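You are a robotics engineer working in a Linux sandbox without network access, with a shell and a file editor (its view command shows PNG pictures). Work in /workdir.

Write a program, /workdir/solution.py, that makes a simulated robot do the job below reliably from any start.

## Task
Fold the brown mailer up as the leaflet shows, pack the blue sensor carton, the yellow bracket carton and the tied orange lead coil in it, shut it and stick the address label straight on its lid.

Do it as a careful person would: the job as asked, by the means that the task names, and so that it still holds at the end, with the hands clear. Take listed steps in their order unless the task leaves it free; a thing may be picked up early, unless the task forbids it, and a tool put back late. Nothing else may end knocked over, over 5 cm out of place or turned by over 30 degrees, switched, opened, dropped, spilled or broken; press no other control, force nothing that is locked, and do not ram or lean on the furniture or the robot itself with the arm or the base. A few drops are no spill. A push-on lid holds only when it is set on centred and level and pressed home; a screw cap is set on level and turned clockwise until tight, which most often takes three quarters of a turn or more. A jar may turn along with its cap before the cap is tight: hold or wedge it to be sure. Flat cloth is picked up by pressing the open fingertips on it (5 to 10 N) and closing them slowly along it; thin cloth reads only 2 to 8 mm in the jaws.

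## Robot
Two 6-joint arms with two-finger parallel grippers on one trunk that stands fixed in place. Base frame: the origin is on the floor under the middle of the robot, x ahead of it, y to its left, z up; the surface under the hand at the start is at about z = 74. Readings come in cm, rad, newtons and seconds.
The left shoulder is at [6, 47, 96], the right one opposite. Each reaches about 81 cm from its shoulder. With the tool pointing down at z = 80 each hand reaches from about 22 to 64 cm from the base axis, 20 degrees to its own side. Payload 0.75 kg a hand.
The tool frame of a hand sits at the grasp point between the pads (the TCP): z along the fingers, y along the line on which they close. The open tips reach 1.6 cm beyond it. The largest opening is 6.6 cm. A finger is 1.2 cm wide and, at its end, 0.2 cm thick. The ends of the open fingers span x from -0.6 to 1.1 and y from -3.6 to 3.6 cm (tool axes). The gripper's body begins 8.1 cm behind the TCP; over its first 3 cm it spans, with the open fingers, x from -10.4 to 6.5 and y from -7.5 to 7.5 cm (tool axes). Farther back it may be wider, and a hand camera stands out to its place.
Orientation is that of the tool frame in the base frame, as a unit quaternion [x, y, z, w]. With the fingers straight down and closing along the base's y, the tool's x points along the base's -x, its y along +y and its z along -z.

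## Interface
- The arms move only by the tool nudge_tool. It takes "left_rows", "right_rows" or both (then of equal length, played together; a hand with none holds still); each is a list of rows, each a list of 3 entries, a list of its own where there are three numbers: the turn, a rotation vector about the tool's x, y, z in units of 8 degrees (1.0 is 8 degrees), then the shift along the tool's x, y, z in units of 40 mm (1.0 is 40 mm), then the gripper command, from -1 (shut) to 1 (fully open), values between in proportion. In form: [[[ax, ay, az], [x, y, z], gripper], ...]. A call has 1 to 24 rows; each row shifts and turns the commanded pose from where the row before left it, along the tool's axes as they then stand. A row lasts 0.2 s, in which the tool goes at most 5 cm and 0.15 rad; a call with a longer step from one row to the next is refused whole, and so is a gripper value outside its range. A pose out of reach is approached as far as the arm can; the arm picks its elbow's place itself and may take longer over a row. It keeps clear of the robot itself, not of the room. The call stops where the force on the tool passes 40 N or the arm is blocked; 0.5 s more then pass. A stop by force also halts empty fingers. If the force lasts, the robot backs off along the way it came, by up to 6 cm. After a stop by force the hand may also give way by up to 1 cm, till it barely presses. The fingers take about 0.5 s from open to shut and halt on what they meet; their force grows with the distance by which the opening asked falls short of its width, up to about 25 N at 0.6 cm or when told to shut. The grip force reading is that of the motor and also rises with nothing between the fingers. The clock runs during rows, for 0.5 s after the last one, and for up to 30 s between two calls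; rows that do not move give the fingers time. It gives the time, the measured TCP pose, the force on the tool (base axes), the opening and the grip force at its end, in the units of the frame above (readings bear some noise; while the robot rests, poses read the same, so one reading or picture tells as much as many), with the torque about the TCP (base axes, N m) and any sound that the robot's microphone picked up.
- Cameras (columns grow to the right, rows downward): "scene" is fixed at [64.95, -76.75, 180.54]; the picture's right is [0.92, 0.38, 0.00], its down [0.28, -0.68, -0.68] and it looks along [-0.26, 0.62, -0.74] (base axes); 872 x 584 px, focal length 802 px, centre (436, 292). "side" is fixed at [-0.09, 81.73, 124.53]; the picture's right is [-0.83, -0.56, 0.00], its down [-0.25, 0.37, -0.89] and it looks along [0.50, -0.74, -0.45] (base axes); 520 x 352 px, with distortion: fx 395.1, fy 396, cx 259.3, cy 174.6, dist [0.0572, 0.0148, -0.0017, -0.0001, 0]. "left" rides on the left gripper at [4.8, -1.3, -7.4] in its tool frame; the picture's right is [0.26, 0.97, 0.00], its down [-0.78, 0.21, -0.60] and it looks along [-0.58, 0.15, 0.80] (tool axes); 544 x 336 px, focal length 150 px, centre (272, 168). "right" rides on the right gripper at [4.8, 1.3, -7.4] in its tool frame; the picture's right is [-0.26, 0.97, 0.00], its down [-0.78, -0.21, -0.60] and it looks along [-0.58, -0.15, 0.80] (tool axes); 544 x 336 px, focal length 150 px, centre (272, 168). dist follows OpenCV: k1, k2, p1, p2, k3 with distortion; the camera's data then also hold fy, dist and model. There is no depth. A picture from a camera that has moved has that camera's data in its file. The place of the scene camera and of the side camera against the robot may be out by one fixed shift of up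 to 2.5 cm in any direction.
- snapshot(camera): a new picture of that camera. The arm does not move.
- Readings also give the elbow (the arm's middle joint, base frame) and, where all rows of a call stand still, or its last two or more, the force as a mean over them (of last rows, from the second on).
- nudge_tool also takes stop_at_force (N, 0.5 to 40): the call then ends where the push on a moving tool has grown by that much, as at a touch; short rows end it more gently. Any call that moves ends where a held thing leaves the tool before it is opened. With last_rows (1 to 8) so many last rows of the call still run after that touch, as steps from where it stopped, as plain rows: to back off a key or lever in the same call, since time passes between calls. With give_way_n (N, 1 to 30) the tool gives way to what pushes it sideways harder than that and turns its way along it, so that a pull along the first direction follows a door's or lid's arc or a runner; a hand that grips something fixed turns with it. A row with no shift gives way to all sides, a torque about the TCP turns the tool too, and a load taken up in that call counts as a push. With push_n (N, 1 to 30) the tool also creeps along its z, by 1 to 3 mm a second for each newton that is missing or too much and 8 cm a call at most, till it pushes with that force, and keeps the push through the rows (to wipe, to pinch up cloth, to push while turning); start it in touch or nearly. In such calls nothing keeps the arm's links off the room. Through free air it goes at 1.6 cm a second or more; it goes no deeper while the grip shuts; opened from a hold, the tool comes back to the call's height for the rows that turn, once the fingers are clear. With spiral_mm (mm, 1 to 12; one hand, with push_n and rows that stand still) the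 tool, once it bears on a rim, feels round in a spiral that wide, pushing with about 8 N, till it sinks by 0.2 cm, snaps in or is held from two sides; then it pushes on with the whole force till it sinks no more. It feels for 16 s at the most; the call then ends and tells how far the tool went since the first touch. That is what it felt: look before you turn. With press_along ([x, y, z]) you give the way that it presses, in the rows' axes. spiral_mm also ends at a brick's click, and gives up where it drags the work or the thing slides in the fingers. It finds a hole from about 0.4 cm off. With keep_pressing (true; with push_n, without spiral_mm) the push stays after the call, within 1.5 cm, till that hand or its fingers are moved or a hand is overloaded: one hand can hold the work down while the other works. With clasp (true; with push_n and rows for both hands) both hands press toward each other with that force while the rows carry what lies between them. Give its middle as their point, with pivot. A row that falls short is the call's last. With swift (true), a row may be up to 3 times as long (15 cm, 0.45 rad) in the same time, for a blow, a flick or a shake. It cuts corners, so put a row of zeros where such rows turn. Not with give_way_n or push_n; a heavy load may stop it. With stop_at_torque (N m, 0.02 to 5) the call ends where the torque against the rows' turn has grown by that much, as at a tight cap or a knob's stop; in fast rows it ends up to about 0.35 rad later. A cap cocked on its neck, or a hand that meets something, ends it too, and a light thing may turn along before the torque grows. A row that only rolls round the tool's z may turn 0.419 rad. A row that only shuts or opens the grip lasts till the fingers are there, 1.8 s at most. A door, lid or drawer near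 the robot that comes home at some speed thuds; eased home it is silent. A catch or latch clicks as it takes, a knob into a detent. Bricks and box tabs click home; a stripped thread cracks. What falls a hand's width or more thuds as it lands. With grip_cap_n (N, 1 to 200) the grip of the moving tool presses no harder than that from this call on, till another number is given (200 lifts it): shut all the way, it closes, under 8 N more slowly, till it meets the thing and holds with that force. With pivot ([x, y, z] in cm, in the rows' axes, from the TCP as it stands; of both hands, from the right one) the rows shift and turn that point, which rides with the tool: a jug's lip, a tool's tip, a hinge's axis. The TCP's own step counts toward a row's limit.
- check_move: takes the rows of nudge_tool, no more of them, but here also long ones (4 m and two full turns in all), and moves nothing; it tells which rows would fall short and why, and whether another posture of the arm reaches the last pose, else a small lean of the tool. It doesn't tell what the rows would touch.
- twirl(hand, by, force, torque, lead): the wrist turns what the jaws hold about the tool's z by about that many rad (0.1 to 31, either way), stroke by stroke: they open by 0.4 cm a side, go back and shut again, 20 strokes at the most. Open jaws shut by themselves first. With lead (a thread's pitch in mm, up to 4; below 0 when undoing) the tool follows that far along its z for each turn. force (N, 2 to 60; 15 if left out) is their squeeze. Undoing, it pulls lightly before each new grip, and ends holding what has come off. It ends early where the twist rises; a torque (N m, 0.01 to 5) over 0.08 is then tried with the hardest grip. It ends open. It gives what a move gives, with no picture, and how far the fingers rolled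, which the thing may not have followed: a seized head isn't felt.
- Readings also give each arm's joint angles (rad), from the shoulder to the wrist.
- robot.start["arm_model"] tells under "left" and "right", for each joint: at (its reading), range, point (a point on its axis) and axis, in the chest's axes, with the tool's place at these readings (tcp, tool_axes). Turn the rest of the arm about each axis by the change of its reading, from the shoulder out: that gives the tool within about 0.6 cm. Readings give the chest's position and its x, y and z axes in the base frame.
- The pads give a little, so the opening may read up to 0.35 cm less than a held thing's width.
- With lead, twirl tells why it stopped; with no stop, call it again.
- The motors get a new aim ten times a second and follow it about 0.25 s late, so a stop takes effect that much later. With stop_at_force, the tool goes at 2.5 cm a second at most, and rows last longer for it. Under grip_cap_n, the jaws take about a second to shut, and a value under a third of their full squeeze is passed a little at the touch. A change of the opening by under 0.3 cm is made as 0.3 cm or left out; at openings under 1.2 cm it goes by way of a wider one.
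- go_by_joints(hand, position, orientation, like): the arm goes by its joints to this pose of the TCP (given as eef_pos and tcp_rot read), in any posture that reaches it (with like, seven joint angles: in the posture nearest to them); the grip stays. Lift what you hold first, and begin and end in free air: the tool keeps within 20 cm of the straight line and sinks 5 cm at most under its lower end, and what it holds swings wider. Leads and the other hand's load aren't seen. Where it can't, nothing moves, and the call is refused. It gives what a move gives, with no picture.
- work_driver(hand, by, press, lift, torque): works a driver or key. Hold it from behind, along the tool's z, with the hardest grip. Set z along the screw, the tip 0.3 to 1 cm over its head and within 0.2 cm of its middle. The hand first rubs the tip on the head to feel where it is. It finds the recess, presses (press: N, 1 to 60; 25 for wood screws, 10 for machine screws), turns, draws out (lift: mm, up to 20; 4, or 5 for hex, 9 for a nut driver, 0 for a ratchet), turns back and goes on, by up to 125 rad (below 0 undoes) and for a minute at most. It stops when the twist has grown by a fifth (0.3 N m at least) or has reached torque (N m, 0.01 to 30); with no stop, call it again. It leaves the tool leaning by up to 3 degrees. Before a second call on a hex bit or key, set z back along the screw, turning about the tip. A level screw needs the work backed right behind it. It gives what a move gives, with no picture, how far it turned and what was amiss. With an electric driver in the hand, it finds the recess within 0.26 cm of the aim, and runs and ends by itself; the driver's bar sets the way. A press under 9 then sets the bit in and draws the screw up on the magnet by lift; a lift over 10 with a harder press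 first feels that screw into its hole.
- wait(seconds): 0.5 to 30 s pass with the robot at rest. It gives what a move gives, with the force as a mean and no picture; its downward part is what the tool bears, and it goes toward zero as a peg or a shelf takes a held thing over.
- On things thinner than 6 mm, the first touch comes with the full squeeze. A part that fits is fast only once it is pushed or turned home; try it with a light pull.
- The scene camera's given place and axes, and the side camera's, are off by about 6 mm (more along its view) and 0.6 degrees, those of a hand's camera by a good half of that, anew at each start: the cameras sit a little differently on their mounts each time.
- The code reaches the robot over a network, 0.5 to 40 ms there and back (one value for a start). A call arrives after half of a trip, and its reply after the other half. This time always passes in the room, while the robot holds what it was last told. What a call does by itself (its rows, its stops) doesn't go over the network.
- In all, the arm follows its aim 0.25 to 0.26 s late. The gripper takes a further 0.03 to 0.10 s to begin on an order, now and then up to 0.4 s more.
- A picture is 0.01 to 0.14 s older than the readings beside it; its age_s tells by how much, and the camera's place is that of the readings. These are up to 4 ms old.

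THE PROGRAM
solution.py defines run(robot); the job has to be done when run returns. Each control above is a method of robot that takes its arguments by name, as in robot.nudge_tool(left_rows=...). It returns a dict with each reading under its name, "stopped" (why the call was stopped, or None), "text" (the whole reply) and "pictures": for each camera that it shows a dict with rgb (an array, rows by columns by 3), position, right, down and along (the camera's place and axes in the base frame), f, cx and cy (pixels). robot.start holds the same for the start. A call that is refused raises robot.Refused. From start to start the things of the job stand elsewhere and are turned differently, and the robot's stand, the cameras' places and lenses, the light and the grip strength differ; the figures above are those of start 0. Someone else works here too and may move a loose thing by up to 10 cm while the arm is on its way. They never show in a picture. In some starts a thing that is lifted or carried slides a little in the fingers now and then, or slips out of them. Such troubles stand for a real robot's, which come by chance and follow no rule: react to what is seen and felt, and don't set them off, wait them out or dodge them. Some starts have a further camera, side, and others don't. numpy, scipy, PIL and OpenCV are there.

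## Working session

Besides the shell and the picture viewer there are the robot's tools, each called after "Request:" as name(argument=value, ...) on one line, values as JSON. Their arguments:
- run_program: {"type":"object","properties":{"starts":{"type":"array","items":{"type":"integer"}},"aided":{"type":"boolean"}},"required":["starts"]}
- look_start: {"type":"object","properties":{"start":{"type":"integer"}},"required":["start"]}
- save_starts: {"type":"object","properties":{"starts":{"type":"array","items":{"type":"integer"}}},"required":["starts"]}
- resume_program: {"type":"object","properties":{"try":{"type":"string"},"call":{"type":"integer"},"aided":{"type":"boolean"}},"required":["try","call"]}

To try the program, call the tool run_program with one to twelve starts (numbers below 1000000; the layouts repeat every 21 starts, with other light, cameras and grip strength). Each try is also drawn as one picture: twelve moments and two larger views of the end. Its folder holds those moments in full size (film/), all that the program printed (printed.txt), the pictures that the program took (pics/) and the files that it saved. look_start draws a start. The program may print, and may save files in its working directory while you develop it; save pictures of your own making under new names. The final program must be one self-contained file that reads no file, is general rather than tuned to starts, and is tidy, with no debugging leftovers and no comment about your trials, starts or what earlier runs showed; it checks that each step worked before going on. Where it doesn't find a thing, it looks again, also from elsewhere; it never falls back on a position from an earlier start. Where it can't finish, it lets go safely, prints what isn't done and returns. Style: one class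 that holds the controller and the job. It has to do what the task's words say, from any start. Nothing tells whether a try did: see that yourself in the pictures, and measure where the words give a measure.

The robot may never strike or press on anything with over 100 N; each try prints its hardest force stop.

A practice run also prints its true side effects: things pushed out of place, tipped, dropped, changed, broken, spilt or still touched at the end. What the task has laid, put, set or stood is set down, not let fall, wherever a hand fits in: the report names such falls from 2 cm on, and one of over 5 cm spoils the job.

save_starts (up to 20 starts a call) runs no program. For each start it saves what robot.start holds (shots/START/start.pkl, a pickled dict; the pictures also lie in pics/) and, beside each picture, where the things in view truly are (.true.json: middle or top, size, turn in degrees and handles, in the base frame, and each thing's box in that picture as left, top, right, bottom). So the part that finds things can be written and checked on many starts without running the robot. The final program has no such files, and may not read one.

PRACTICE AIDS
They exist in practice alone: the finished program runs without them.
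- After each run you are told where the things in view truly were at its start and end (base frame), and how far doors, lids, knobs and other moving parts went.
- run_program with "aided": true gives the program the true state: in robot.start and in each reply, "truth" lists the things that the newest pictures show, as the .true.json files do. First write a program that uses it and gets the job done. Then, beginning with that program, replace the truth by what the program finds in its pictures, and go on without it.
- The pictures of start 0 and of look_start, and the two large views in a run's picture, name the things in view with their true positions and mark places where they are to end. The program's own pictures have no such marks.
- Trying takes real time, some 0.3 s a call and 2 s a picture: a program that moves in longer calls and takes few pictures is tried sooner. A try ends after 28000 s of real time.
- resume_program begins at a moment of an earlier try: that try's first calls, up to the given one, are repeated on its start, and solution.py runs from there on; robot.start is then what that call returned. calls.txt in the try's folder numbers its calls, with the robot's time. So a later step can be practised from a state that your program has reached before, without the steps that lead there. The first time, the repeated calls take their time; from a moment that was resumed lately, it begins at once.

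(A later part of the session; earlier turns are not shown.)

Request:
run_program(starts=[0,1,2,3,4,5,6,7], aided=true)

```text
start 0: the program ran to its end; ended at 637 s after 360 calls; force stops 2, the hardest at 40 N; side effects: none; picture: runs/078_start0/film.png
truly, at the start (base frame, cm): brown mailer middle [39.3, -3.3, 74.1], turned 66.0 degrees; blue sensor carton middle [28.4, 40.9, 74.9], turned 141.0 degrees; brown mailer inside top [38.9, -3.1, 74.3], turned 66.0 degrees; yellow bracket carton middle [53.1, 37.7, 74.9], turned 143.0 degrees; tied orange lead coil middle [55.0, 24.0, 74.8], turned -75.0 degrees; address label middle [43.2, -31.8, 81.5], turned -99.0 degrees; brown mailer left back ear middle [26.9, -10.3, 74.1], turned to 0.0 degrees (shut 90.0, open 0.0); brown mailer back wall middle [31.5, 0.2, 74.1], turned to -0.0 degrees (shut 90.0, open 0.0); brown mailer left lid wing middle [19.5, -5.8, 74.1], turned to 0.0 degrees (shut 90.0, open 0.0); brown mailer left outer wall middle [34.3, -14.5, 74.1], turned to -0.0 degrees (shut 90.0, open 0.0); brown mailer left wall top middle [33.0, -17.4, 74.1], turned to 0.0 degrees (shut 90.0, open 0.0); brown mailer lid middle [23.8, 3.6, 74.1], turned to -0.0 degrees (shut 90.0, open 0.0); brown mailer left inner wall middle [31.7, -20.3, 74.1], turned to 0.0 degrees (shut 90.0, open 0.0); brown mailer left front ear middle [42.3, -17.2, 74.1], turned to -0.0 degrees (shut 90.0, open 0.0); brown mailer tuck flap middle [16.5, 6.9, 74.1], turned to -0.0 degrees (shut 90.0, open 0.0); brown mailer front wall middle [47.1, -6.7, 74.1], turned to 0.0 degrees (shut 90.0, open 0.0)
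truly, at the end (base frame, cm): brown mailer middle [44.0, 4.1, 74.1], turned -90.0 degrees; blue sensor carton middle [28.4, 40.9, 74.9], turned 141.0 degrees; brown mailer inside top [44.4, 4.1, 74.3], turned -90.0 degrees; yellow bracket carton middle [53.1, 37.7, 74.9], turned 143.0 degrees; tied orange lead coil middle [55.1, 48.3, 74.8], turned 48.0 degrees; address label middle [43.2, -31.8, 81.5], turned -99.0 degrees; brown mailer left wall top middle [44.0, 17.1, 79.1], turned to 26.1 degrees (shut 90.0, open 0.0); brown mailer left lid wing middle [49.9, 14.4, 85.5], turned to 4.1 degrees (shut 90.0, open 0.0); brown mailer right lid wing middle [50.0, -6.2, 85.5], turned to 0.1 degrees (shut 90.0, open 0.0); brown mailer left inner wall middle [44.0, 14.4, 80.2], turned to 84.5 degrees (shut 90.0, open 0.0); brown mailer right inner wall middle [44.0, -14.6, 74.3], turned to 0.1 degrees (shut 90.0, open 0.0); brown mailer left outer wall middle [44.0, 15.2, 76.4], turned to 51.9 degrees (shut 90.0, open 0.0); brown mailer right wall top middle [44.0, -11.4, 74.2], turned to -0.2 degrees (shut 90.0, open 0.0); brown mailer left front ear middle [40.8, 13.1, 77.0], turned to 90.5 degrees (shut 90.0, open 0.0); brown mailer left back ear middle [47.3, 13.3, 77.0], turned to 85.6 degrees (shut 90.0, open 0.0); brown mailer right front ear middle [40.8, -5.0, 77.0], turned to 87.8 degrees (shut 90.0, open 0.0)
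truly, parts that move: brown mailer left back ear turns from 90 (shut) to 0 (open) degrees: 0 at the start, -72.9 to 144.8 on the way, 85.6 at the end; brown mailer back wall turns from 90 (shut) to 0 (open) degrees: -0 at the start, -0 to 160.9 on the way, 88.4 at the end; brown mailer left lid wing turns from 90 (shut) to 0 (open) degrees: 0 at the start, 0 to 18.5 on the way, 4.1 at the end; brown mailer left outer wall turns from 90 (shut) to 0 (open) degrees: -0 at the start, -0 to 90.5 on the way, 51.9 at the end; brown mailer left wall top turns from 90 (shut) to 0 (open) degrees: 0 at the start, -5.9 to 76.5 on the way, 26.1 at the end; brown mailer lid turns from 90 (shut) to 0 (open) degrees: -0 at the start, -1.4 to 0.1 on the way, -1.4 at the end; brown mailer left inner wall turns from 90 (shut) to 0 (open) degrees: 0 at the start, 0 to 146.4 on the way, 84.5 at the end; brown mailer left front ear turns from 90 (shut) to 0 (open) degrees: -0 at the start, -37.7 to 156.6 on the way, 90.5 at the end

start 1: the program ran to its end; ended at 799 s after 426 calls; force stops 0; side effects: pk label is still touched; picture: runs/078_start1/film.png
truly, at the start (base frame, cm): brown mailer middle [28.1, 6.6, 74.1], turned -120.0 degrees; blue sensor carton middle [40.8, 36.2, 74.9], turned 136.0 degrees; brown mailer inside top [28.5, 6.4, 74.3], turned -120.0 degrees; yellow bracket carton middle [44.4, 24.5, 74.9], turned 115.0 degrees; tied orange lead coil middle [56.7, 31.4, 74.8], turned 5.0 degrees; address label middle [41.4, -35.2, 81.5], turned -76.0 degrees; brown mailer right back ear middle [29.7, -7.6, 74.1], turned to 0.0 degrees (shut 90.0, open 0.0); brown mailer right outer wall middle [22.0, -4.1, 74.1], turned to -0.0 degrees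 (shut 90.0, open 0.0); brown mailer right wall top middle [20.4, -6.9, 74.1], turned to 0.0 degrees (shut 90.0, open 0.0); brown mailer right lid wing middle [37.8, -10.9, 74.1], turned to 0.0 degrees (shut 90.0, open 0.0); brown mailer right inner wall middle [18.8, -9.6, 74.1], turned to 0.0 degrees (shut 90.0, open 0.0); brown mailer back wall middle [35.5, 2.3, 74.1], turned to -0.0 degrees (shut 90.0, open 0.0); brown mailer lid middle [42.8, -1.8, 74.1], turned to -0.0 degrees (shut 90.0, open 0.0); brown mailer right front ear middle [15.1, 0.8, 74.1], turned to -0.0 degrees (shut 90.0, open 0.0); brown mailer left inner wall middle [37.4, 22.8, 74.1], turned to 0.0 degrees (shut 90.0, open 0.0); brown mailer front wall middle [20.7, 10.8, 74.1], turned to 0.0 degrees (shut 90.0, open 0.0)
truly, at the end (base frame, cm): brown mailer middle [44.1, -20.0, 74.1], turned 5.0 degrees; blue sensor carton middle [37.5, -21.7, 75.2], turned -85.0 degrees; brown mailer inside top [44.1, -19.6, 74.3], turned 5.0 degrees; yellow bracket carton middle [41.2, -20.4, 75.2], turned -85.0 degrees; tied orange lead coil middle [45.9, -21.5, 75.1], turned -162.0 degrees; address label middle [42.5, 2.7, 81.8], turned -91.0 degrees; brown mailer back wall middle [43.6, -14.4, 77.1], turned to 90.2 degrees (shut 90.0, open 0.0); brown mailer left back ear middle [34.9, -17.6, 76.9], turned to 89.5 degrees (shut 90.0, open 0.0); brown mailer lid middle [44.0, -19.4, 82.3], turned to 64.7 degrees (shut 90.0, open 0.0); brown mailer left wall top middle [35.1, -20.8, 80.0], turned to 83.4 degrees (shut 90.0, open 0.0); brown mailer left lid wing middle [35.9, -21.0, 80.4], turned to 87.7 degrees (shut 90.0, open 0.0); brown mailer left inner wall middle [35.4, -20.7, 77.2], turned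 to 97.0 degrees (shut 90.0, open 0.0); brown mailer right back ear middle [52.8, -16.2, 76.9], turned to 89.5 degrees (shut 90.0, open 0.0); brown mailer left outer wall middle [34.8, -20.8, 77.1], turned to 89.6 degrees (shut 90.0, open 0.0); brown mailer right lid wing middle [52.4, -19.7, 80.4], turned to 88.2 degrees (shut 90.0, open 0.0); brown mailer right wall top middle [53.1, -19.3, 79.9], turned to 93.8 degrees (shut 90.0, open 0.0)
truly, parts that move: brown mailer right back ear turns from 90 (shut) to 0 (open) degrees: 0 at the start, -73.6 to 147.2 on the way, 89.5 at the end; brown mailer right outer wall turns from 90 (shut) to 0 (open) degrees: -0 at the start, -5.3 to 90.5 on the way, 89.5 at the end; brown mailer right wall top turns from 90 (shut) to 0 (open) degrees: 0 at the start, -0.2 to 99.2 on the way, 93.8 at the end; brown mailer right lid wing turns from 90 (shut) to 0 (open) degrees: 0 at the start, 0 to 132.4 on the way, 88.2 at the end; brown mailer right inner wall turns from 90 (shut) to 0 (open) degrees: 0 at the start, 0 to 110.2 on the way, 85.5 at the end; brown mailer back wall turns from 90 (shut) to 0 (open) degrees: -0 at the start, -0 to 160.8 on the way, 90.2 at the end; brown mailer lid turns from 90 (shut) to 0 (open) degrees: -0 at the start, -0.5 to 90.4 on the way, 64.7 at the end; brown mailer right front ear turns from 90 (shut) to 0 (open) degrees: -0 at the start, -31.4 to 152.6 on the way, 89.5 at the end

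start 2: the program ran to its end; ended at 821 s after 431 calls; force stops 0; side effects: none; picture: runs/078_start2/film.png
truly, at the start (base frame, cm): brown mailer middle [28.4, -0.5, 74.1], turned -95.0 degrees; blue sensor carton middle [46.9, 26.8, 74.9], turned 80.0 degrees; brown mailer inside top [28.8, -0.5, 74.3], turned -95.0 degrees; yellow bracket carton middle [34.3, 39.0, 74.9], turned -135.0 degrees; tied orange lead coil middle [54.5, 24.2, 74.8], turned -119.0 degrees; address label middle [30.8, -34.5, 81.5], turned -102.0 degrees; brown mailer right back ear middle [35.7, -12.7, 74.1], turned to 0.0 degrees (shut 90.0, open 0.0); brown mailer right outer wall middle [27.3, -12.7, 74.1], turned to -0.0 degrees (shut 90.0, open 0.0); brown mailer back wall middle [36.9, -1.2, 74.1], turned to -0.0 degrees (shut 90.0, open 0.0); brown mailer right wall top middle [27.0, -15.9, 74.1], turned to 0.0 degrees (shut 90.0, open 0.0); brown mailer right lid wing middle [44.4, -12.3, 74.1], turned to 0.0 degrees (shut 90.0, open 0.0); brown mailer right inner wall middle [26.7, -19.1, 74.1], turned to 0.0 degrees (shut 90.0, open 0.0); brown mailer lid middle [45.3, -2.0, 74.1], turned to -0.0 degrees (shut 90.0, open 0.0); brown mailer right front ear middle [19.0, -11.1, 74.1], turned to -0.0 degrees (shut 90.0, open 0.0); brown mailer left inner wall middle [30.1, 18.1, 74.1], turned to 0.0 degrees (shut 90.0, open 0.0); brown mailer front wall middle [19.9, 0.3, 74.1], turned to 0.0 degrees (shut 90.0, open 0.0)
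truly, at the end (base frame, cm): brown mailer middle [40.0, 4.1, 74.1], turned -92.0 degrees; blue sensor carton middle [40.7, 10.1, 75.2], turned 177.0 degrees; brown mailer inside top [40.4, 4.1, 74.3], turned -92.0 degrees; yellow bracket carton middle [41.6, 5.2, 75.2], turned -2.0 degrees; tied orange lead coil middle [39.2, -0.7, 75.1], turned -57.0 degrees; address label middle [40.1, 1.7, 79.9], turned -94.0 degrees; brown mailer left wall top middle [40.3, 13.1, 80.0], turned to 81.1 degrees (shut 90.0, open 0.0); label feeder middle [35.0, -35.5, 77.7], turned -102.0 degrees; brown mailer right wall top middle [39.7, -4.9, 79.9], turned to 94.5 degrees (shut 90.0, open 0.0); brown mailer left front ear middle [37.2, 13.2, 76.9], turned to 89.5 degrees (shut 90.0, open 0.0); brown mailer left outer wall middle [40.4, 13.4, 77.1], turned to 89.6 degrees (shut 90.0, open 0.0); brown mailer left lid wing middle [40.4, 12.3, 77.6], turned to 88.9 degrees (shut 90.0, open 0.0); brown mailer left inner wall middle [40.3, 12.7, 77.2], turned to 98.1 degrees (shut 90.0, open 0.0); brown mailer right front ear middle [36.5, -4.8, 76.9], turned to 89.5 degrees (shut 90.0, open 0.0); brown mailer right outer wall middle [39.6, -5.2, 77.1], turned to 89.5 degrees (shut 90.0, open 0.0); brown mailer right lid wing middle [39.7, -4.1, 77.6], turned to 88.9 degrees (shut 90.0, open 0.0)
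truly, parts that move: brown mailer right back ear turns from 90 (shut) to 0 (open) degrees: 0 at the start, -74.4 to 149.2 on the way, 89.5 at the end; brown mailer right outer wall turns from 90 (shut) to 0 (open) degrees: -0 at the start, -4.2 to 90.4 on the way, 89.5 at the end; brown mailer back wall turns from 90 (shut) to 0 (open) degrees: -0 at the start, -0 to 161.1 on the way, 90.9 at the end; brown mailer right wall top turns from 90 (shut) to 0 (open) degrees: 0 at the start, -0.3 to 99.4 on the way, 94.5 at the end; brown mailer right lid wing turns from 90 (shut) to 0 (open) degrees: 0 at the start, 0 to 100.2 on the way, 88.9 at the end; brown mailer right inner wall turns from 90 (shut) to 0 (open) degrees: 0 at the start, 0 to 108.6 on the way, 84.8 at the end; brown mailer lid turns from 90 (shut) to 0 (open) degrees: -0 at the start, -1.5 to 91.5 on the way, 91.5 at the end; brown mailer right front ear turns from 90 (shut) to 0 (open) degrees: -0 at the start, -30.9 to 150.8 on the way, 89.5 at the end

start 3: the program ran to its end; ended at 670 s after 387 calls; force stops 5, the hardest at 48 N; side effects: blue sensor carton was let fall 4 cm into its place; picture: runs/078_start3/film.png
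truly, at the start (base frame, cm): brown mailer middle [41.2, -1.1, 74.1], turned 37.0 degrees; blue sensor carton middle [43.8, 39.7, 74.9], turned -19.0 degrees; brown mailer inside top [40.9, -0.8, 74.3], turned 37.0 degrees; yellow bracket carton middle [26.4, 31.4, 74.9], turned -159.0 degrees; tied orange lead coil middle [45.8, 26.0, 74.8], turned -19.0 degrees; address label middle [34.9, -35.6, 81.5], turned -73.0 degrees; brown mailer right lid wing middle [39.3, 18.8, 74.1], turned to 0.0 degrees (shut 90.0, open 0.0); brown mailer left back ear middle [26.9, -1.2, 74.1], turned to 0.0 degrees (shut 90.0, open 0.0); brown mailer left outer wall middle [31.3, -8.4, 74.1], turned to -0.0 degrees (shut 90.0, open 0.0); brown mailer left wall top middle [28.7, -10.3, 74.1], turned to 0.0 degrees (shut 90.0, open 0.0); brown mailer left inner wall middle [26.2, -12.2, 74.1], turned to 0.0 degrees (shut 90.0, open 0.0); brown mailer tuck flap middle [26.3, 19.0, 74.1], turned to -0.0 degrees (shut 90.0, open 0.0); brown mailer right back ear middle [45.4, 12.5, 74.1], turned to 0.0 degrees (shut 90.0, open 0.0); brown mailer lid middle [31.1, 12.5, 74.1], turned to -0.0 degrees (shut 90.0, open 0.0); brown mailer left lid wing middle [22.7, 6.5, 74.1], turned to 0.0 degrees (shut 90.0, open 0.0); brown mailer back wall middle [36.0, 5.8, 74.1], turned to -0.0 degrees (shut 90.0, open 0.0)
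truly, at the end (base frame, cm): brown mailer middle [40.7, -4.4, 74.1], turned -85.0 degrees; blue sensor carton middle [40.7, 7.3, 74.9], turned -177.0 degrees; brown mailer inside top [41.1, -4.3, 74.3], turned -85.0 degrees; yellow bracket carton middle [42.6, 3.2, 77.6], turned 5.0 degrees; tied orange lead coil middle [38.8, -1.8, 75.1], turned 90.0 degrees; address label middle [34.9, -35.6, 81.5], turned -73.0 degrees; brown mailer tuck flap middle [46.6, -3.8, 93.5], turned to 0.4 degrees (shut 90.0, open 0.0); brown mailer right lid wing middle [47.4, -14.1, 85.5], turned to 0.4 degrees (shut 90.0, open 0.0); brown mailer lid middle [46.5, -3.8, 85.4], turned to -0.5 degrees (shut 90.0, open 0.0); brown mailer right wall top middle [41.5, -13.3, 80.0], turned to 80.4 degrees (shut 90.0, open 0.0); brown mailer left lid wing middle [45.5, 6.4, 85.5], turned to 0.3 degrees (shut 90.0, open 0.0); brown mailer right inner wall middle [41.4, -13.0, 77.2], turned to 98.8 degrees (shut 90.0, open 0.0); brown mailer right outer wall middle [41.5, -13.7, 77.1], turned to 89.6 degrees (shut 90.0, open 0.0); brown mailer right front ear middle [38.3, -13.6, 76.9], turned to 89.5 degrees (shut 90.0, open 0.0); brown mailer right back ear middle [44.6, -13.0, 76.9], turned to 89.5 degrees (shut 90.0, open 0.0); brown mailer front wall middle [35.0, -4.9, 77.0], turned to 89.3 degrees (shut 90.0, open 0.0)
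truly, parts that move: brown mailer right lid wing turns from 90 (shut) to 0 (open) degrees: 0 at the start, 0 to 0.5 on the way, 0.4 at the end; brown mailer left back ear turns from 90 (shut) to 0 (open) degrees: 0 at the start, -72.6 to 144.8 on the way, 89.5 at the end; brown mailer left outer wall turns from 90 (shut) to 0 (open) degrees: -0 at the start, -0.1 to 90.5 on the way, 89.5 at the end; brown mailer left wall top turns from 90 (shut) to 0 (open) degrees: 0 at the start, -0.5 to 99.5 on the way, 92.4 at the end; brown mailer left inner wall turns from 90 (shut) to 0 (open) degrees: 0 at the start, 0 to 110.5 on the way, 86.9 at the end; brown mailer tuck flap turns from 90 (shut) to 0 (open) degrees: -0 at the start, -0.1 to 0.5 on the way, 0.4 at the end; brown mailer right back ear turns from 90 (shut) to 0 (open) degrees: 0 at the start, -74.9 to 142.2 on the way, 89.5 at the end; brown mailer lid turns from 90 (shut) to 0 (open) degrees: -0 at the start, -0.8 to 0.2 on the way, -0.5 at the end

start 4: the program ran to its end; ended at 825 s after 434 calls; force stops 0; side effects: none; picture: runs/078_start4/film.png
truly, at the start (base frame, cm): brown mailer middle [35.2, -10.3, 74.1], turned -16.0 degrees; blue sensor carton middle [40.1, 26.8, 74.9], turned -122.0 degrees; brown mailer inside top [35.3, -9.9, 74.3], turned -16.0 degrees; yellow bracket carton middle [24.9, 23.8, 74.9], turned 37.0 degrees; tied orange lead coil middle [41.9, 36.5, 74.8], turned 47.0 degrees; address label middle [31.3, -39.9, 81.5], turned -71.0 degrees; brown mailer left outer wall middle [23.4, -7.0, 74.1], turned to -0.0 degrees (shut 90.0, open 0.0); brown mailer left wall top middle [20.3, -6.2, 74.1], turned to -0.0 degrees (shut 90.0, open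 0.0); brown mailer left back ear middle [26.4, 0.9, 74.1], turned to 0.0 degrees (shut 90.0, open 0.0); brown mailer left inner wall middle [17.2, -5.3, 74.1], turned to -0.0 degrees (shut 90.0, open 0.0); brown mailer left front ear middle [21.9, -15.4, 74.1], turned to -0.0 degrees (shut 90.0, open 0.0); brown mailer tuck flap middle [41.9, 13.7, 74.1], turned to -0.0 degrees (shut 90.0, open 0.0); brown mailer back wall middle [37.5, -2.1, 74.1], turned to -0.0 degrees (shut 90.0, open 0.0); brown mailer front wall middle [32.9, -18.5, 74.1], turned to 0.0 degrees (shut 90.0, open 0.0); brown mailer left lid wing middle [29.8, 8.9, 74.1], turned to 0.0 degrees (shut 90.0, open 0.0); brown mailer lid middle [39.7, 6.0, 74.1], turned to -0.0 degrees (shut 90.0, open 0.0)
truly, at the end (base frame, cm): brown mailer middle [40.3, 3.3, 74.1], turned -90.0 degrees; blue sensor carton middle [41.7, 8.9, 75.2], turned -5.0 degrees; brown mailer inside top [40.7, 3.3, 74.3], turned -90.0 degrees; yellow bracket carton middle [42.4, 4.2, 75.2], turned 175.0 degrees; tied orange lead coil middle [40.3, -1.7, 75.1], turned 114.0 degrees; address label middle [40.5, 1.2, 79.9], turned -91.0 degrees; brown mailer left wall top middle [40.3, 12.3, 80.0], turned to 81.0 degrees (shut 90.0, open 0.0); brown mailer right wall top middle [40.3, -5.8, 79.9], turned to 94.1 degrees (shut 90.0, open 0.0); brown mailer left front ear middle [37.1, 12.3, 76.9], turned to 89.5 degrees (shut 90.0, open 0.0); label feeder middle [35.3, -38.5, 77.7], turned -71.0 degrees; brown mailer left outer wall middle [40.3, 12.6, 77.1], turned to 89.6 degrees (shut 90.0, open 0.0); brown mailer right front ear middle [37.1, -5.8, 76.9], turned to 89.5 degrees (shut 90.0, open 0.0); brown mailer left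 lid wing middle [40.3, 11.5, 77.6], turned to 88.9 degrees (shut 90.0, open 0.0); brown mailer left inner wall middle [40.3, 11.9, 77.2], turned to 98.2 degrees (shut 90.0, open 0.0); brown mailer right outer wall middle [40.3, -6.1, 77.1], turned to 89.5 degrees (shut 90.0, open 0.0); brown mailer right lid wing middle [40.4, -5.0, 77.6], turned to 88.9 degrees (shut 90.0, open 0.0)
truly, parts that move: brown mailer left outer wall turns from 90 (shut) to 0 (open) degrees: -0 at the start, -0 to 90.4 on the way, 89.6 at the end; brown mailer left wall top turns from 90 (shut) to 0 (open) degrees: -0 at the start, -0.5 to 99.4 on the way, 81 at the end; brown mailer left back ear turns from 90 (shut) to 0 (open) degrees: 0 at the start, -73 to 144.9 on the way, 89.5 at the end; brown mailer left inner wall turns from 90 (shut) to 0 (open) degrees: -0 at the start, -0 to 110.5 on the way, 98.2 at the end; brown mailer left front ear turns from 90 (shut) to 0 (open) degrees: -0 at the start, -42.9 to 152.9 on the way, 89.5 at the end; brown mailer tuck flap turns from 90 (shut) to 0 (open) degrees: -0 at the start, -0 to 112.8 on the way, 88 at the end; brown mailer back wall turns from 90 (shut) to 0 (open) degrees: -0 at the start, -0 to 160.9 on the way, 90.9 at the end; brown mailer front wall turns from 90 (shut) to 0 (open) degrees: 0 at the start, 0 to 149.5 on the way, 89.4 at the end

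start 5: the program ran to its end; ended at 792 s after 418 calls; force stops 0; side effects: none; picture: runs/078_start5/film.png
truly, at the start (base frame, cm): brown mailer middle [40.8, -11.2, 74.1], turned -16.0 degrees; blue sensor carton middle [58.3, 40.4, 74.9], turned -104.0 degrees; brown mailer inside top [40.9, -10.8, 74.3], turned -16.0 degrees; yellow bracket carton middle [45.6, 24.3, 74.9], turned -60.0 degrees; tied orange lead coil middle [56.2, 21.6, 74.8], turned -106.0 degrees; address label middle [47.0, -37.1, 81.5], turned -84.0 degrees; brown mailer left lid wing middle [35.6, 8.0, 74.1], turned to 0.0 degrees (shut 90.0, open 0.0); brown mailer tuck flap middle [47.7, 12.8, 74.1], turned to -0.0 degrees (shut 90.0, open 0.0); brown mailer lid middle [45.5, 5.1, 74.1], turned to -0.0 degrees (shut 90.0, open 0.0); brown mailer left outer wall middle [29.1, -7.9, 74.1], turned to -0.0 degrees (shut 90.0, open 0.0); brown mailer left front ear middle [27.5, -16.2, 74.1], turned to -0.0 degrees (shut 90.0, open 0.0); brown mailer front wall middle [38.5, -19.4, 74.1], turned to 0.0 degrees (shut 90.0, open 0.0); brown mailer left wall top middle [25.9, -7.0, 74.1], turned to -0.0 degrees (shut 90.0, open 0.0); brown mailer left inner wall middle [22.9, -6.1, 74.1], turned to -0.0 degrees (shut 90.0, open 0.0); brown mailer left back ear middle [32.1, 0.0, 74.1], turned to 0.0 degrees (shut 90.0, open 0.0); brown mailer back wall middle [43.2, -3.0, 74.1], turned to -0.0 degrees (shut 90.0, open 0.0)
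truly, at the end (base frame, cm): brown mailer middle [41.5, 1.9, 74.1], turned -96.0 degrees; blue sensor carton middle [42.7, 7.3, 75.2], turned 173.0 degrees; brown mailer inside top [41.9, 1.8, 74.3], turned -96.0 degrees; yellow bracket carton middle [43.3, 2.5, 75.2], turned -10.0 degrees; tied orange lead coil middle [41.1, -3.1, 75.1], turned -12.0 degrees; address label middle [41.8, -0.4, 79.9], turned -97.0 degrees; brown mailer right wall top middle [40.6, -7.1, 79.9], turned to 94.4 degrees (shut 90.0, open 0.0); brown mailer left wall top middle [42.4, 10.9, 80.0], turned to 80.4 degrees (shut 90.0, open 0.0); brown mailer right front ear middle [37.5, -6.8, 76.9], turned to 89.5 degrees (shut 90.0, open 0.0); brown mailer right outer wall middle [40.6, -7.4, 77.1], turned to 89.5 degrees (shut 90.0, open 0.0); brown mailer right lid wing middle [40.8, -6.3, 77.6], turned to 88.9 degrees (shut 90.0, open 0.0); brown mailer right inner wall middle [40.7, -6.7, 77.0], turned to 84.9 degrees (shut 90.0, open 0.0); brown mailer left front ear middle [39.3, 11.2, 76.9], turned to 89.5 degrees (shut 90.0, open 0.0); brown mailer right back ear middle [43.7, -7.4, 76.9], turned to 89.5 degrees (shut 90.0, open 0.0); brown mailer left outer wall middle [42.5, 11.2, 77.1], turned to 89.6 degrees (shut 90.0, open 0.0); brown mailer left inner wall middle [42.4, 10.5, 77.2], turned to 98.8 degrees (shut 90.0, open 0.0)
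truly, parts that move: brown mailer left lid wing turns from 90 (shut) to 0 (open) degrees: 0 at the start, 0 to 98 on the way, 88.9 at the end; brown mailer tuck flap turns from 90 (shut) to 0 (open) degrees: -0 at the start, -0 to 105.3 on the way, 88 at the end; brown mailer lid turns from 90 (shut) to 0 (open) degrees: -0 at the start, -1.6 to 91.5 on the way, 91.5 at the end; brown mailer left outer wall turns from 90 (shut) to 0 (open) degrees: -0 at the start, -0.1 to 90.4 on the way, 89.6 at the end; brown mailer left front ear turns from 90 (shut) to 0 (open) degrees: -0 at the start, -37.2 to 158.3 on the way, 89.5 at the end; brown mailer front wall turns from 90 (shut) to 0 (open) degrees: 0 at the start, 0 to 90 on the way, 89.5 at the end; brown mailer left wall top turns from 90 (shut) to 0 (open) degrees: -0 at the start, -0.5 to 99 on the way, 80.4 at the end; brown mailer left inner wall turns from 90 (shut) to 0 (open) degrees: -0 at the start, -0 to 110.6 on the way, 98.8 at the end

start 6: the program ran to its end; ended at 829 s after 437 calls; force stops 0; side effects: none; picture: runs/078_start6/film.png
truly, at the start (base frame, cm): brown mailer middle [33.7, -5.8, 74.1], turned -97.0 degrees; blue sensor carton middle [43.8, 23.5, 74.9], turned -107.0 degrees; brown mailer inside top [34.1, -5.9, 74.3], turned -97.0 degrees; yellow bracket carton middle [54.9, 23.2, 74.9], turned 51.0 degrees; tied orange lead coil middle [35.3, 25.4, 74.8], turned -4.0 degrees; address label middle [48.7, -37.6, 81.5], turned -74.0 degrees; brown mailer left inner wall middle [36.1, 12.7, 74.1], turned to 0.0 degrees (shut 90.0, open 0.0); brown mailer left wall top middle [35.7, 9.6, 74.1], turned to 0.0 degrees (shut 90.0, open 0.0); brown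 mailer left outer wall middle [35.3, 6.3, 74.1], turned to -0.0 degrees (shut 90.0, open 0.0); brown mailer left front ear middle [26.9, 6.7, 74.1], turned to -0.0 degrees (shut 90.0, open 0.0); brown mailer left back ear middle [43.6, 4.5, 74.1], turned to 0.0 degrees (shut 90.0, open 0.0); brown mailer front wall middle [25.3, -4.7, 74.1], turned to 0.0 degrees (shut 90.0, open 0.0); brown mailer right front ear middle [23.9, -16.1, 74.1], turned to -0.0 degrees (shut 90.0, open 0.0); brown mailer right outer wall middle [32.2, -18.0, 74.1], turned to -0.0 degrees (shut 90.0, open 0.0); brown mailer right wall top middle [31.8, -21.2, 74.1], turned to 0.0 degrees (shut 90.0, open 0.0); brown mailer back wall middle [42.2, -6.9, 74.1], turned to -0.0 degrees (shut 90.0, open 0.0)
truly, at the end (base frame, cm): brown mailer middle [41.8, 3.9, 74.1], turned -91.0 degrees; blue sensor carton middle [43.2, 9.0, 75.2], turned -5.0 degrees; brown mailer inside top [42.2, 3.8, 74.3], turned -91.0 degrees; yellow bracket carton middle [43.9, 4.4, 75.2], turned 175.0 degrees; tied orange lead coil middle [41.3, -1.4, 75.1], turned 43.0 degrees; address label middle [42.1, 1.8, 79.9], turned -91.0 degrees; brown mailer left wall top middle [42.0, 12.9, 80.0], turned to 81.3 degrees (shut 90.0, open 0.0); brown mailer left front ear middle [38.8, 12.9, 76.9], turned to 89.5 degrees (shut 90.0, open 0.0); brown mailer left outer wall middle [42.0, 13.2, 77.1], turned to 89.6 degrees (shut 90.0, open 0.0); brown mailer right wall top middle [41.6, -5.2, 79.9], turned to 93.7 degrees (shut 90.0, open 0.0); brown mailer left lid wing middle [42.0, 12.1, 77.6], turned to 88.9 degrees (shut 90.0, open 0.0); brown mailer left inner wall middle [42.0, 12.5, 77.2], turned to 97.9 degrees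 (shut 90.0, open 0.0); brown mailer right front ear middle [38.4, -5.1, 76.9], turned to 89.5 degrees (shut 90.0, open 0.0); brown mailer left back ear middle [45.1, 12.8, 76.9], turned to 89.5 degrees (shut 90.0, open 0.0); brown mailer right outer wall middle [41.6, -5.5, 77.1], turned to 89.5 degrees (shut 90.0, open 0.0); brown mailer right lid wing middle [41.7, -4.4, 77.6], turned to 88.9 degrees (shut 90.0, open 0.0)
truly, parts that move: brown mailer left inner wall turns from 90 (shut) to 0 (open) degrees: 0 at the start, 0 to 111.1 on the way, 97.9 at the end; brown mailer left wall top turns from 90 (shut) to 0 (open) degrees: 0 at the start, -0.4 to 98.7 on the way, 81.3 at the end; brown mailer left outer wall turns from 90 (shut) to 0 (open) degrees: -0 at the start, -0.2 to 90.4 on the way, 89.6 at the end; brown mailer left front ear turns from 90 (shut) to 0 (open) degrees: -0 at the start, -39.4 to 149.2 on the way, 89.5 at the end; brown mailer left back ear turns from 90 (shut) to 0 (open) degrees: 0 at the start, -72.7 to 151.1 on the way, 89.5 at the end; brown mailer front wall turns from 90 (shut) to 0 (open) degrees: 0 at the start, 0 to 90.5 on the way, 89.4 at the end; brown mailer right front ear turns from 90 (shut) to 0 (open) degrees: -0 at the start, -27.8 to 149.2 on the way, 89.5 at the end; brown mailer right outer wall turns from 90 (shut) to 0 (open) degrees: -0 at the start, -5 to 90.4 on the way, 89.5 at the end

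start 7: the program ran to its end; ended at 819 s after 434 calls; force stops 0; side effects: none; picture: runs/078_start7/film.png
truly, at the start (base frame, cm): brown mailer middle [37.7, -5.7, 74.1], turned -111.0 degrees; blue sensor carton middle [66.7, 36.6, 74.9], turned 103.0 degrees; brown mailer inside top [38.1, -5.8, 74.3], turned -111.0 degrees; yellow bracket carton middle [36.2, 25.1, 74.9], turned -84.0 degrees; tied orange lead coil middle [58.0, 23.5, 74.8], turned 89.0 degrees; address label middle [51.3, -37.9, 81.5], turned -57.0 degrees; brown mailer front wall middle [29.8, -2.6, 74.1], turned to 0.0 degrees (shut 90.0, open 0.0); brown mailer right outer wall middle [33.2, -17.1, 74.1], turned to -0.0 degrees (shut 90.0, open 0.0); brown mailer right front ear middle [25.7, -13.3, 74.1], turned to -0.0 degrees (shut 90.0, open 0.0); brown mailer right wall top middle [32.0, -20.1, 74.1], turned to 0.0 degrees (shut 90.0, open 0.0); brown mailer back wall middle [45.7, -8.8, 74.1], turned to -0.0 degrees (shut 90.0, open 0.0); brown mailer right back ear middle [41.3, -19.4, 74.1], turned to 0.0 degrees (shut 90.0, open 0.0); brown mailer right inner wall middle [30.9, -23.1, 74.1], turned to 0.0 degrees (shut 90.0, open 0.0); brown mailer left outer wall middle [42.2, 5.7, 74.1], turned to -0.0 degrees (shut 90.0, open 0.0); brown mailer left front ear middle [34.0, 8.1, 74.1], turned to -0.0 degrees (shut 90.0, open 0.0); brown mailer left back ear middle [49.7, 1.9, 74.1], turned to 0.0 degrees (shut 90.0, open 0.0)
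truly, at the end (base frame, cm): brown mailer middle [41.0, 4.3, 74.1], turned -88.0 degrees; blue sensor carton middle [41.6, 10.3, 75.2], turned -180.0 degrees; brown mailer inside top [41.4, 4.3, 74.3], turned -88.0 degrees; yellow bracket carton middle [43.3, 5.6, 75.2], turned 1.0 degrees; tied orange lead coil middle [41.1, -0.4, 75.1], turned 174.0 degrees; address label middle [41.3, 2.8, 79.9], turned -90.0 degrees; brown mailer left wall top middle [40.8, 13.3, 80.0], turned to 80.7 degrees (shut 90.0, open 0.0); brown mailer left front ear middle [37.6, 13.2, 76.9], turned to 89.5 degrees (shut 90.0, open 0.0); brown mailer left outer wall middle [40.8, 13.6, 77.1], turned to 89.6 degrees (shut 90.0, open 0.0); brown mailer left lid wing middle [40.8, 12.5, 77.6], turned to 88.9 degrees (shut 90.0, open 0.0); brown mailer left inner wall middle [40.8, 12.9, 77.2], turned to 98.5 degrees (shut 90.0, open 0.0); brown mailer right wall top middle [41.3, -4.7, 80.0], turned to 89.5 degrees (shut 90.0, open 0.0); brown mailer left back ear middle [43.9, 13.4, 76.9], turned to 89.5 degrees (shut 90.0, open 0.0); brown mailer right front ear middle [38.1, -4.8, 76.9], turned to 89.5 degrees (shut 90.0, open 0.0); brown mailer right outer wall middle [41.3, -5.1, 77.1], turned to 89.5 degrees (shut 90.0, open 0.0); brown mailer right lid wing middle [41.4, -4.0, 77.6], turned to 88.9 degrees (shut 90.0, open 0.0)
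truly, parts that move: brown mailer front wall turns from 90 (shut) to 0 (open) degrees: 0 at the start, 0 to 149.3 on the way, 89.3 at the end; brown mailer right outer wall turns from 90 (shut) to 0 (open) degrees: -0 at the start, -5.2 to 90.4 on the way, 89.5 at the end; brown mailer right front ear turns from 90 (shut) to 0 (open) degrees: -0 at the start, -31.7 to 152 on the way, 89.5 at the end; brown mailer right wall top turns from 90 (shut) to 0 (open) degrees: 0 at the start, -0.4 to 99.5 on the way, 89.5 at the end; brown mailer back wall turns from 90 (shut) to 0 (open) degrees: -0 at the start, -0 to 160.9 on the way, 91 at the end; brown mailer right back ear turns from 90 (shut) to 0 (open) degrees: 0 at the start, -74 to 147.5 on the way, 89.5 at the end; brown mailer right inner wall turns from 90 (shut) to 0 (open) degrees: 0 at the start, 0 to 110.1 on the way, 89.8 at the end; brown mailer left outer wall turns from 90 (shut) to 0 (open) degrees: -0 at the start, -0.8 to 90.3 on the way, 89.6 at the end
```

```bash
cd /workdir; ./S 078; ./L 170 078_start0 '## 7' | head -70
```

```text
== 078_start0 ## 7 lock the left wall | end t=637 calls 360  BAD=0 stops=2
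EXC 1658:experiment 1553:<lambda> 1472:lock_side raise RuntimeError(f'the {NAME[hand]} wall did not lock') RuntimeError: the left wall did not lock
== 078_start1 ## 12 stick the label on | end t=799 calls 426  BAD=4 stops=0
EXC 1658:experiment 1535:stick_label 1166:lay_label 340:move 267:trace raise RuntimeError(f'the {NAME[hand]} hand cannot reach where it has to') RuntimeError: the right hand cannot reach where it has to
== 078_start2 ## 12 stick the label on | DONE end t=821 calls 431  BAD=1 stops=0
== 078_start3 ## 10 crease the tuck | end t=670 calls 387  BAD=4 stops=5
EXC 1658:experiment 1497:fold_tuck 940:crease_tuck 340:move 267:trace raise RuntimeError(f'the {NAME[hand]} hand cannot reach where it has to') RuntimeError: the left hand cannot reach where it has to
== 078_start4 ## 12 stick the label on | DONE end t=824 calls 434  BAD=0 stops=0
== 078_start5 ## 12 stick the label on | DONE end t=792 calls 418  BAD=0 stops=0
== 078_start6 ## 12 stick the label on | DONE end t=829 calls 437  BAD=1 stops=0
== 078_start7 ## 12 stick the label on | DONE end t=819 calls 434  BAD=1 stops=0
/workdir/runs/078_start0
## 7 lock the left wall
 232 t=431 front pinch r tip [ 5. -6.4 3.3] err [ 0.1 -0.1 -0.1] F [ 2. 0. 12.] gap 0.23 24.9
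 look pic48 l ok 191 0.25 [ 43. 4. -89.1] err [-0. -0.2 -0.1] front=89(90) back=88(87) fearL=88 bearL=85 fearR=86(88) bearR=84(84)
 #240 pic49 under TRUE [43.1, 3.5] -89.0 tilt 9 front=82 back=87 bearL=83 outerL=2 fearR=88 bearR=84
 #244 pic50 rolled TRUE [43.6, 3.4] -89.0 front=91 back=87 fearL=89 bearL=89 outerL=88 ridgeL=76 innerL=79 fearR=88 bearR=84
 245 t=451 squeezed l tip [-8.4 0.4 1.7] err [ 0.3 -0.3 -0.2] F [-3. -1. 1.] gap 0.9 10.7
 #246 pic51 TRUE [43.5, 3.8] -89.0 front=90 fearL=90 bearL=90 outerL=90 ridgeL=69 innerL=111 fearR=88 bearR=84
 247 t=454 drawn l tip [-9.1 0.4 1.4] err [-0.3 0. 0.5] F [15. -5. 9.] gap 1.76 6.8
 #248 pic52 TRUE [43.4, 4.0] -88.0 front=90 fearL=90 bearL=90 outerL=90 ridgeL=72 innerL=108 fearR=88 bearR=84
 251 t=461 drawn l tip [-9.4 0.5 1.4] err [-0.4 0. 0.4] F [15. -6. 10.] gap 1.79 7.7
 #252 pic53 TRUE [43.2, 4.2] -87.0 front=88 fearL=90 bearL=90 outerL=90 ridgeL=70 innerL=110 fearR=88 bearR=84
 254 t=467 ridge l tip [-7.8 0.4 6.3] err [ 0.4 -0.3 0.3] F [ 1. 0. 22.] gap 0.0 18.1
 #255 pic54 TRUE [43.3, 4.0] -89.0 front=88 fearL=90 bearL=89 outerL=51 ridgeL=41 innerL=80 fearR=88 bearR=84
 look pic56 l ok 274 0.50 [ 42.8 4.8 -90.1] err [-0.5 0.9 -1.1] front=94 back=88 fearL=86(90) bearL=83 outerL=58(51) ridgeL=39(40) innerL=72(66) fearR=86(88) bearR=84(84)
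 look pic56 r ok 274 0.50 [ 42.9 4.3 -89.4] err [-0.4 0.4 -0.4] front=93 back=88 fearL=85(90) bearL=83 outerL=57(51) ridgeL=44(40) innerL=63(66) fearR=86(88) bearR=84(84)
 265 t=485 front pinch r tip [ 4.8 -5.5 3.2] err [ 0. -0. -0.] F [ 2. 1. 11.] gap 0.2 25.6
 look pic57 l ok 251 0.75 [ 43.7 3.7 -91.2] err [-0.6 0.1 -1.2] front=92(90) back=88(89) fearL=85 bearL=81 outerL=57 ridgeL=43(40) innerL=61(66) fearR=86(88) bearR=84(84)
 #272 pic58 rolled TRUE [45.6, 2.4] -95.0 front=89 fearL=90 bearL=109 outerL=85 ridgeL=8 innerL=115 fearR=88 bearR=84
 273 t=499 squeezed l tip [-6.7 1.2 4.6] err [1.9 0.5 2.7] F [-1. -2. 20.] gap 2.5 25.1
 #274 pic59 TRUE [45.6, 2.4] -95.0 front=90 fearL=89 bearL=90 outerL=89 ridgeL=-6 innerL=142 wingL=3 fearR=88 bearR=84
 276 t=504 squeezed l tip [-7.1 -0.1 3.3] err [ 1.5 -0.8 0.5] F [ 3. 1. -3.] gap 2.73 22.2
 #277 pic60 TRUE [45.0, 3.2] -91.0 front=90 fearL=90 bearL=90 outerL=90 innerL=145 wingL=18 fearR=88 bearR=84
 279 t=508 squeezed l tip [-8.4 -0.1 2.8] err [ 0.3 -0.8 -0.9] F [ 3. 1. -10.] gap 0.94 14.4
 #280 pic61 TRUE [44.7, 3.7] -89.0 tilt 2 front=90 fearL=90 bearL=90 outerL=90 ridgeL=54 innerL=124 wingL=3 fearR=88 bearR=84 outerR=2
 281 t=511 drawn l tip [-9. 0. 1.5] err [-0.4 0.1 0.6] F [14. -6. 10.] gap 1.79 7.0
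 #282 pic62 TRUE [44.4, 3.7] -88.0 front=90 fearL=90 bearL=90 outerL=90 ridgeL=59 innerL=120 wingL=3 fearR=88 bearR=84
 285 t=518 drawn l tip [-9.1 0.6 1.5] err [-0.3 -0.1 0.6] F [16. -7. 10.] gap 1.79 8.0
 #286 pic63 TRUE [44.4, 3.7] -89.0 front=89 fearL=90 bearL=90 outerL=90 ridgeL=60 innerL=119 wingL=3 fearR=88 bearR=84
 288 t=524 ridge l tip [-8. 0.5 6.4] err [ 0.2 -0.3 0.4] F [ 0. 0. 20.] gap 0.0 19.8
 #289 pic64 TRUE [44.4, 3.6] -89.0 front=89 fearL=90 bearL=88 outerL=41 ridgeL=29 innerL=95 wingL=3 fearR=88 bearR=84
 look pic66 l ok 306 0.50 [ 44. 3.2 -89.6] err [-0.4 -0.4 -0.6] front=90 back=88 fearL=85 bearL=81 outerL=40(41) ridgeL=17(26) innerL=86(83) wingL=0(3) fearR=86(88) bearR
 look pic66 r ok 294 0.50 [ 44.1 3.5 -89.5] err [-0.3 -0.1 -0.5] front=90 back=89 fearL=85 bearL=81 outerL=41(41) ridgeL=15(26) innerL=93(83) wingL=0(3) fearR=85(88) bear
 299 t=542 front pinch r tip [ 4.8 -5.7 3.2] err [ 0. -0. -0.] F [ 1. 0. 12.] gap 0.2 25.3
 look pic67 l ok 288 0.50 [ 43.9 3.9 -91.1] err [-0.5 -0.1 -1.1] front=91(89) back=88(88) fearL=85 bearL=81 outerL=41 ridgeL=17(26) innerL=91(83) wingL=0(3) fearR=86(88) 
!!! stopped in row 9 (left hand): the force on the tool passed its limit at 40 N (the readings are from after the stop)
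 #307 pic68 rolled TRUE [46.2, 2.0] -100.0 front=91 fearL=90 bearL=118 outerL=82 ridgeL=3 innerL=115 wingL=3 fearR=88 bearR=84
 308 t=556 squeezed l tip [-6.3 1.5 5.5] err [2.3 0.7 3.5] F [-7. -6. 26.] gap 3.78 21.5
 #309 pic69 TRUE [46.2, 2.0] -100.0 front=90 fearL=90 bearL=116 outerL=83 innerL=119 wingL=3 fearR=88 bearR=84
!!! stopped in row 4 (left hand): the force on the tool passed its limit at 40 N (the readings are from after the stop)
 312 t=560 squeezed l tip [-7.1 0.7 4.6] err [ 1.5 -0.1 1.8] F [ 2. -0. 3.] gap 1.91 24.9
 #313 pic70 TRUE [45.6, 3.0] -93.0 front=88 fearL=90 bearL=90 outerL=90 ridgeL=-3 innerL=146 wingL=18 fearR=88 bearR=83
 315 t=564 squeezed l tip [-8.4 -0.3 2.9] err [ 0.3 -1. -0.8] F [ 1. 0. -8.] gap 0.97 14.5
 #316 pic71 TRUE [44.6, 4.0] -91.0 tilt 3 front=88 fearL=90 bearL=90 outerL=90 ridgeL=53 innerL=124 wingL=4 fearR=88 bearR=83 outerR=3
 317 t=567 drawn l tip [-9.3 -0.1 1.6] err [-0.5 0.2 0.7] F [13. -6. 8.] gap 1.79 7.1
 #318 pic72 TRUE [44.3, 4.1] -89.0 front=88 fearL=90 bearL=90 outerL=90 ridgeL=59 innerL=120 wingL=4 fearR=88 bearR=83
 321 t=574 drawn l tip [-9.4 0.5 1.7] err [-0.5 -0.1 0.7] F [18. -6. 10.] gap 1.83 8.3
 #322 pic73 TRUE [44.2, 4.2] -89.0 front=88 fearL=90 bearL=90 outerL=90 ridgeL=60 innerL=120 wingL=4 fearR=88 bearR=83
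 324 t=579 ridge l tip [-8.2 0.5 6.3] err [ 0.1 -0.2 0.3] F [ 1. 1. 18.] gap 0.0 19.8
 #325 pic74 TRUE [44.1, 4.0] -90.0 front=89 fearL=90 bearL=86 outerL=49 ridgeL=28 innerL=94 wingL=4 fearR=88 bearR=83
 look pic76 l ok 253 0.50 [ 43.7 3.4 -90.4] err [-0.4 -0.3 -0.4] front=90 back=88 fearL=85 bearL=81 outerL=52(52) ridgeL=38(26) innerL=63(84) wingL=0(4) fearR=86(88) bear
 look pic76 r ok 258 0.50 [ 43.8 3.5 -90.2] err [-0.3 -0.2 -0.2] front=90 back=88 fearL=85 bearL=81 outerL=52(52) ridgeL=32(26) innerL=75(84) wingL=0(4) fearR=86(88) bear
 335 t=597 front pinch r tip [ 4.9 -5.8 3.1] err [ 0. 0. -0.] F [-5. 3. 12.] gap 0.2 24.6
 look pic77 l ok 257 0.75 [ 43.7 3.9 -91.4] err [-0.5 -0. -1.4] front=91(90) back=88(89) fearL=84 bearL=81 outerL=53 ridgeL=36(26) innerL=70(84) wingL=0(4) fearR=86(88) b
 #342 pic78 rolled TRUE [44.2, 3.8] -91.0 front=90 back=88 fearL=89 bearL=89 outerL=88 ridgeL=37 innerL=115 fearR=88 bearR=83
 343 t=610 squeezed l tip [-8.7 0.2 1.5] err [ 0. -0.5 -0.4] F [-3. -2. 0.] gap 0.9 15.4
 #344 pic79 TRUE [44.1, 3.9] -90.0 tilt 1 front=90 fearL=90 bearL=90 outerL=90 ridgeL=57 innerL=122 wingL=4 fearR=88 bearR=83
 345 t=613 drawn l tip [-9.4 0.1 1.3] err [-0.4 -0.1 0.3] F [15. -7. 8.] gap 1.76 6.9
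 #346 pic80 TRUE [44.0, 4.2] -89.0 front=90 fearL=90 bearL=90 outerL=90 ridgeL=60 innerL=120 wingL=4 fearR=88 bearR=83
 349 t=620 drawn l tip [-9.7 0.6 1.6] err [-0.5 -0.1 0.6] F [15. -6. 10.] gap 1.79 9.2
 #350 pic81 TRUE [43.9, 4.5] -88.0 front=89 fearL=90 bearL=90 outerL=90 ridgeL=60 innerL=120 wingL=4 fearR=88 bearR=83
 352 t=626 ridge l tip [-8.4 0.4 6.4] err [ 0.1 -0.3 0.3] F [-2. -1. 21.] gap 0.0 17.5
 #353 pic82 TRUE [44.0, 4.3] -90.0 front=88 fearL=90 bearL=88 outerL=49 ridgeL=28 innerL=93 wingL=4 fearR=88 bearR=83
 look pic84 l ok 324 0.50 [ 43.6 4.7 -90.5] err [-0.4 0.6 -0.5] front=91 back=89 fearL=84(90) bearL=81(86) outerL=58(52) ridgeL=40(26) innerL=72(84) wingL=0(4) fearR=86(8
 look pic84 r ok 325 0.50 [ 43.6 4.3 -90.1] err [-0.4 0.2 -0.1] front=91 back=89 fearL=84(90) bearL=81(86) outerL=58(52) ridgeL=29(26) innerL=78(84) wingL=0(4) fearR=85(8
EXC 1658:experiment 1553:<lambda> 1472:lock_side raise RuntimeError(f'the {NAME[hand]} wall did not lock') RuntimeError: the left wall did not lock
end t=637 calls 360
```

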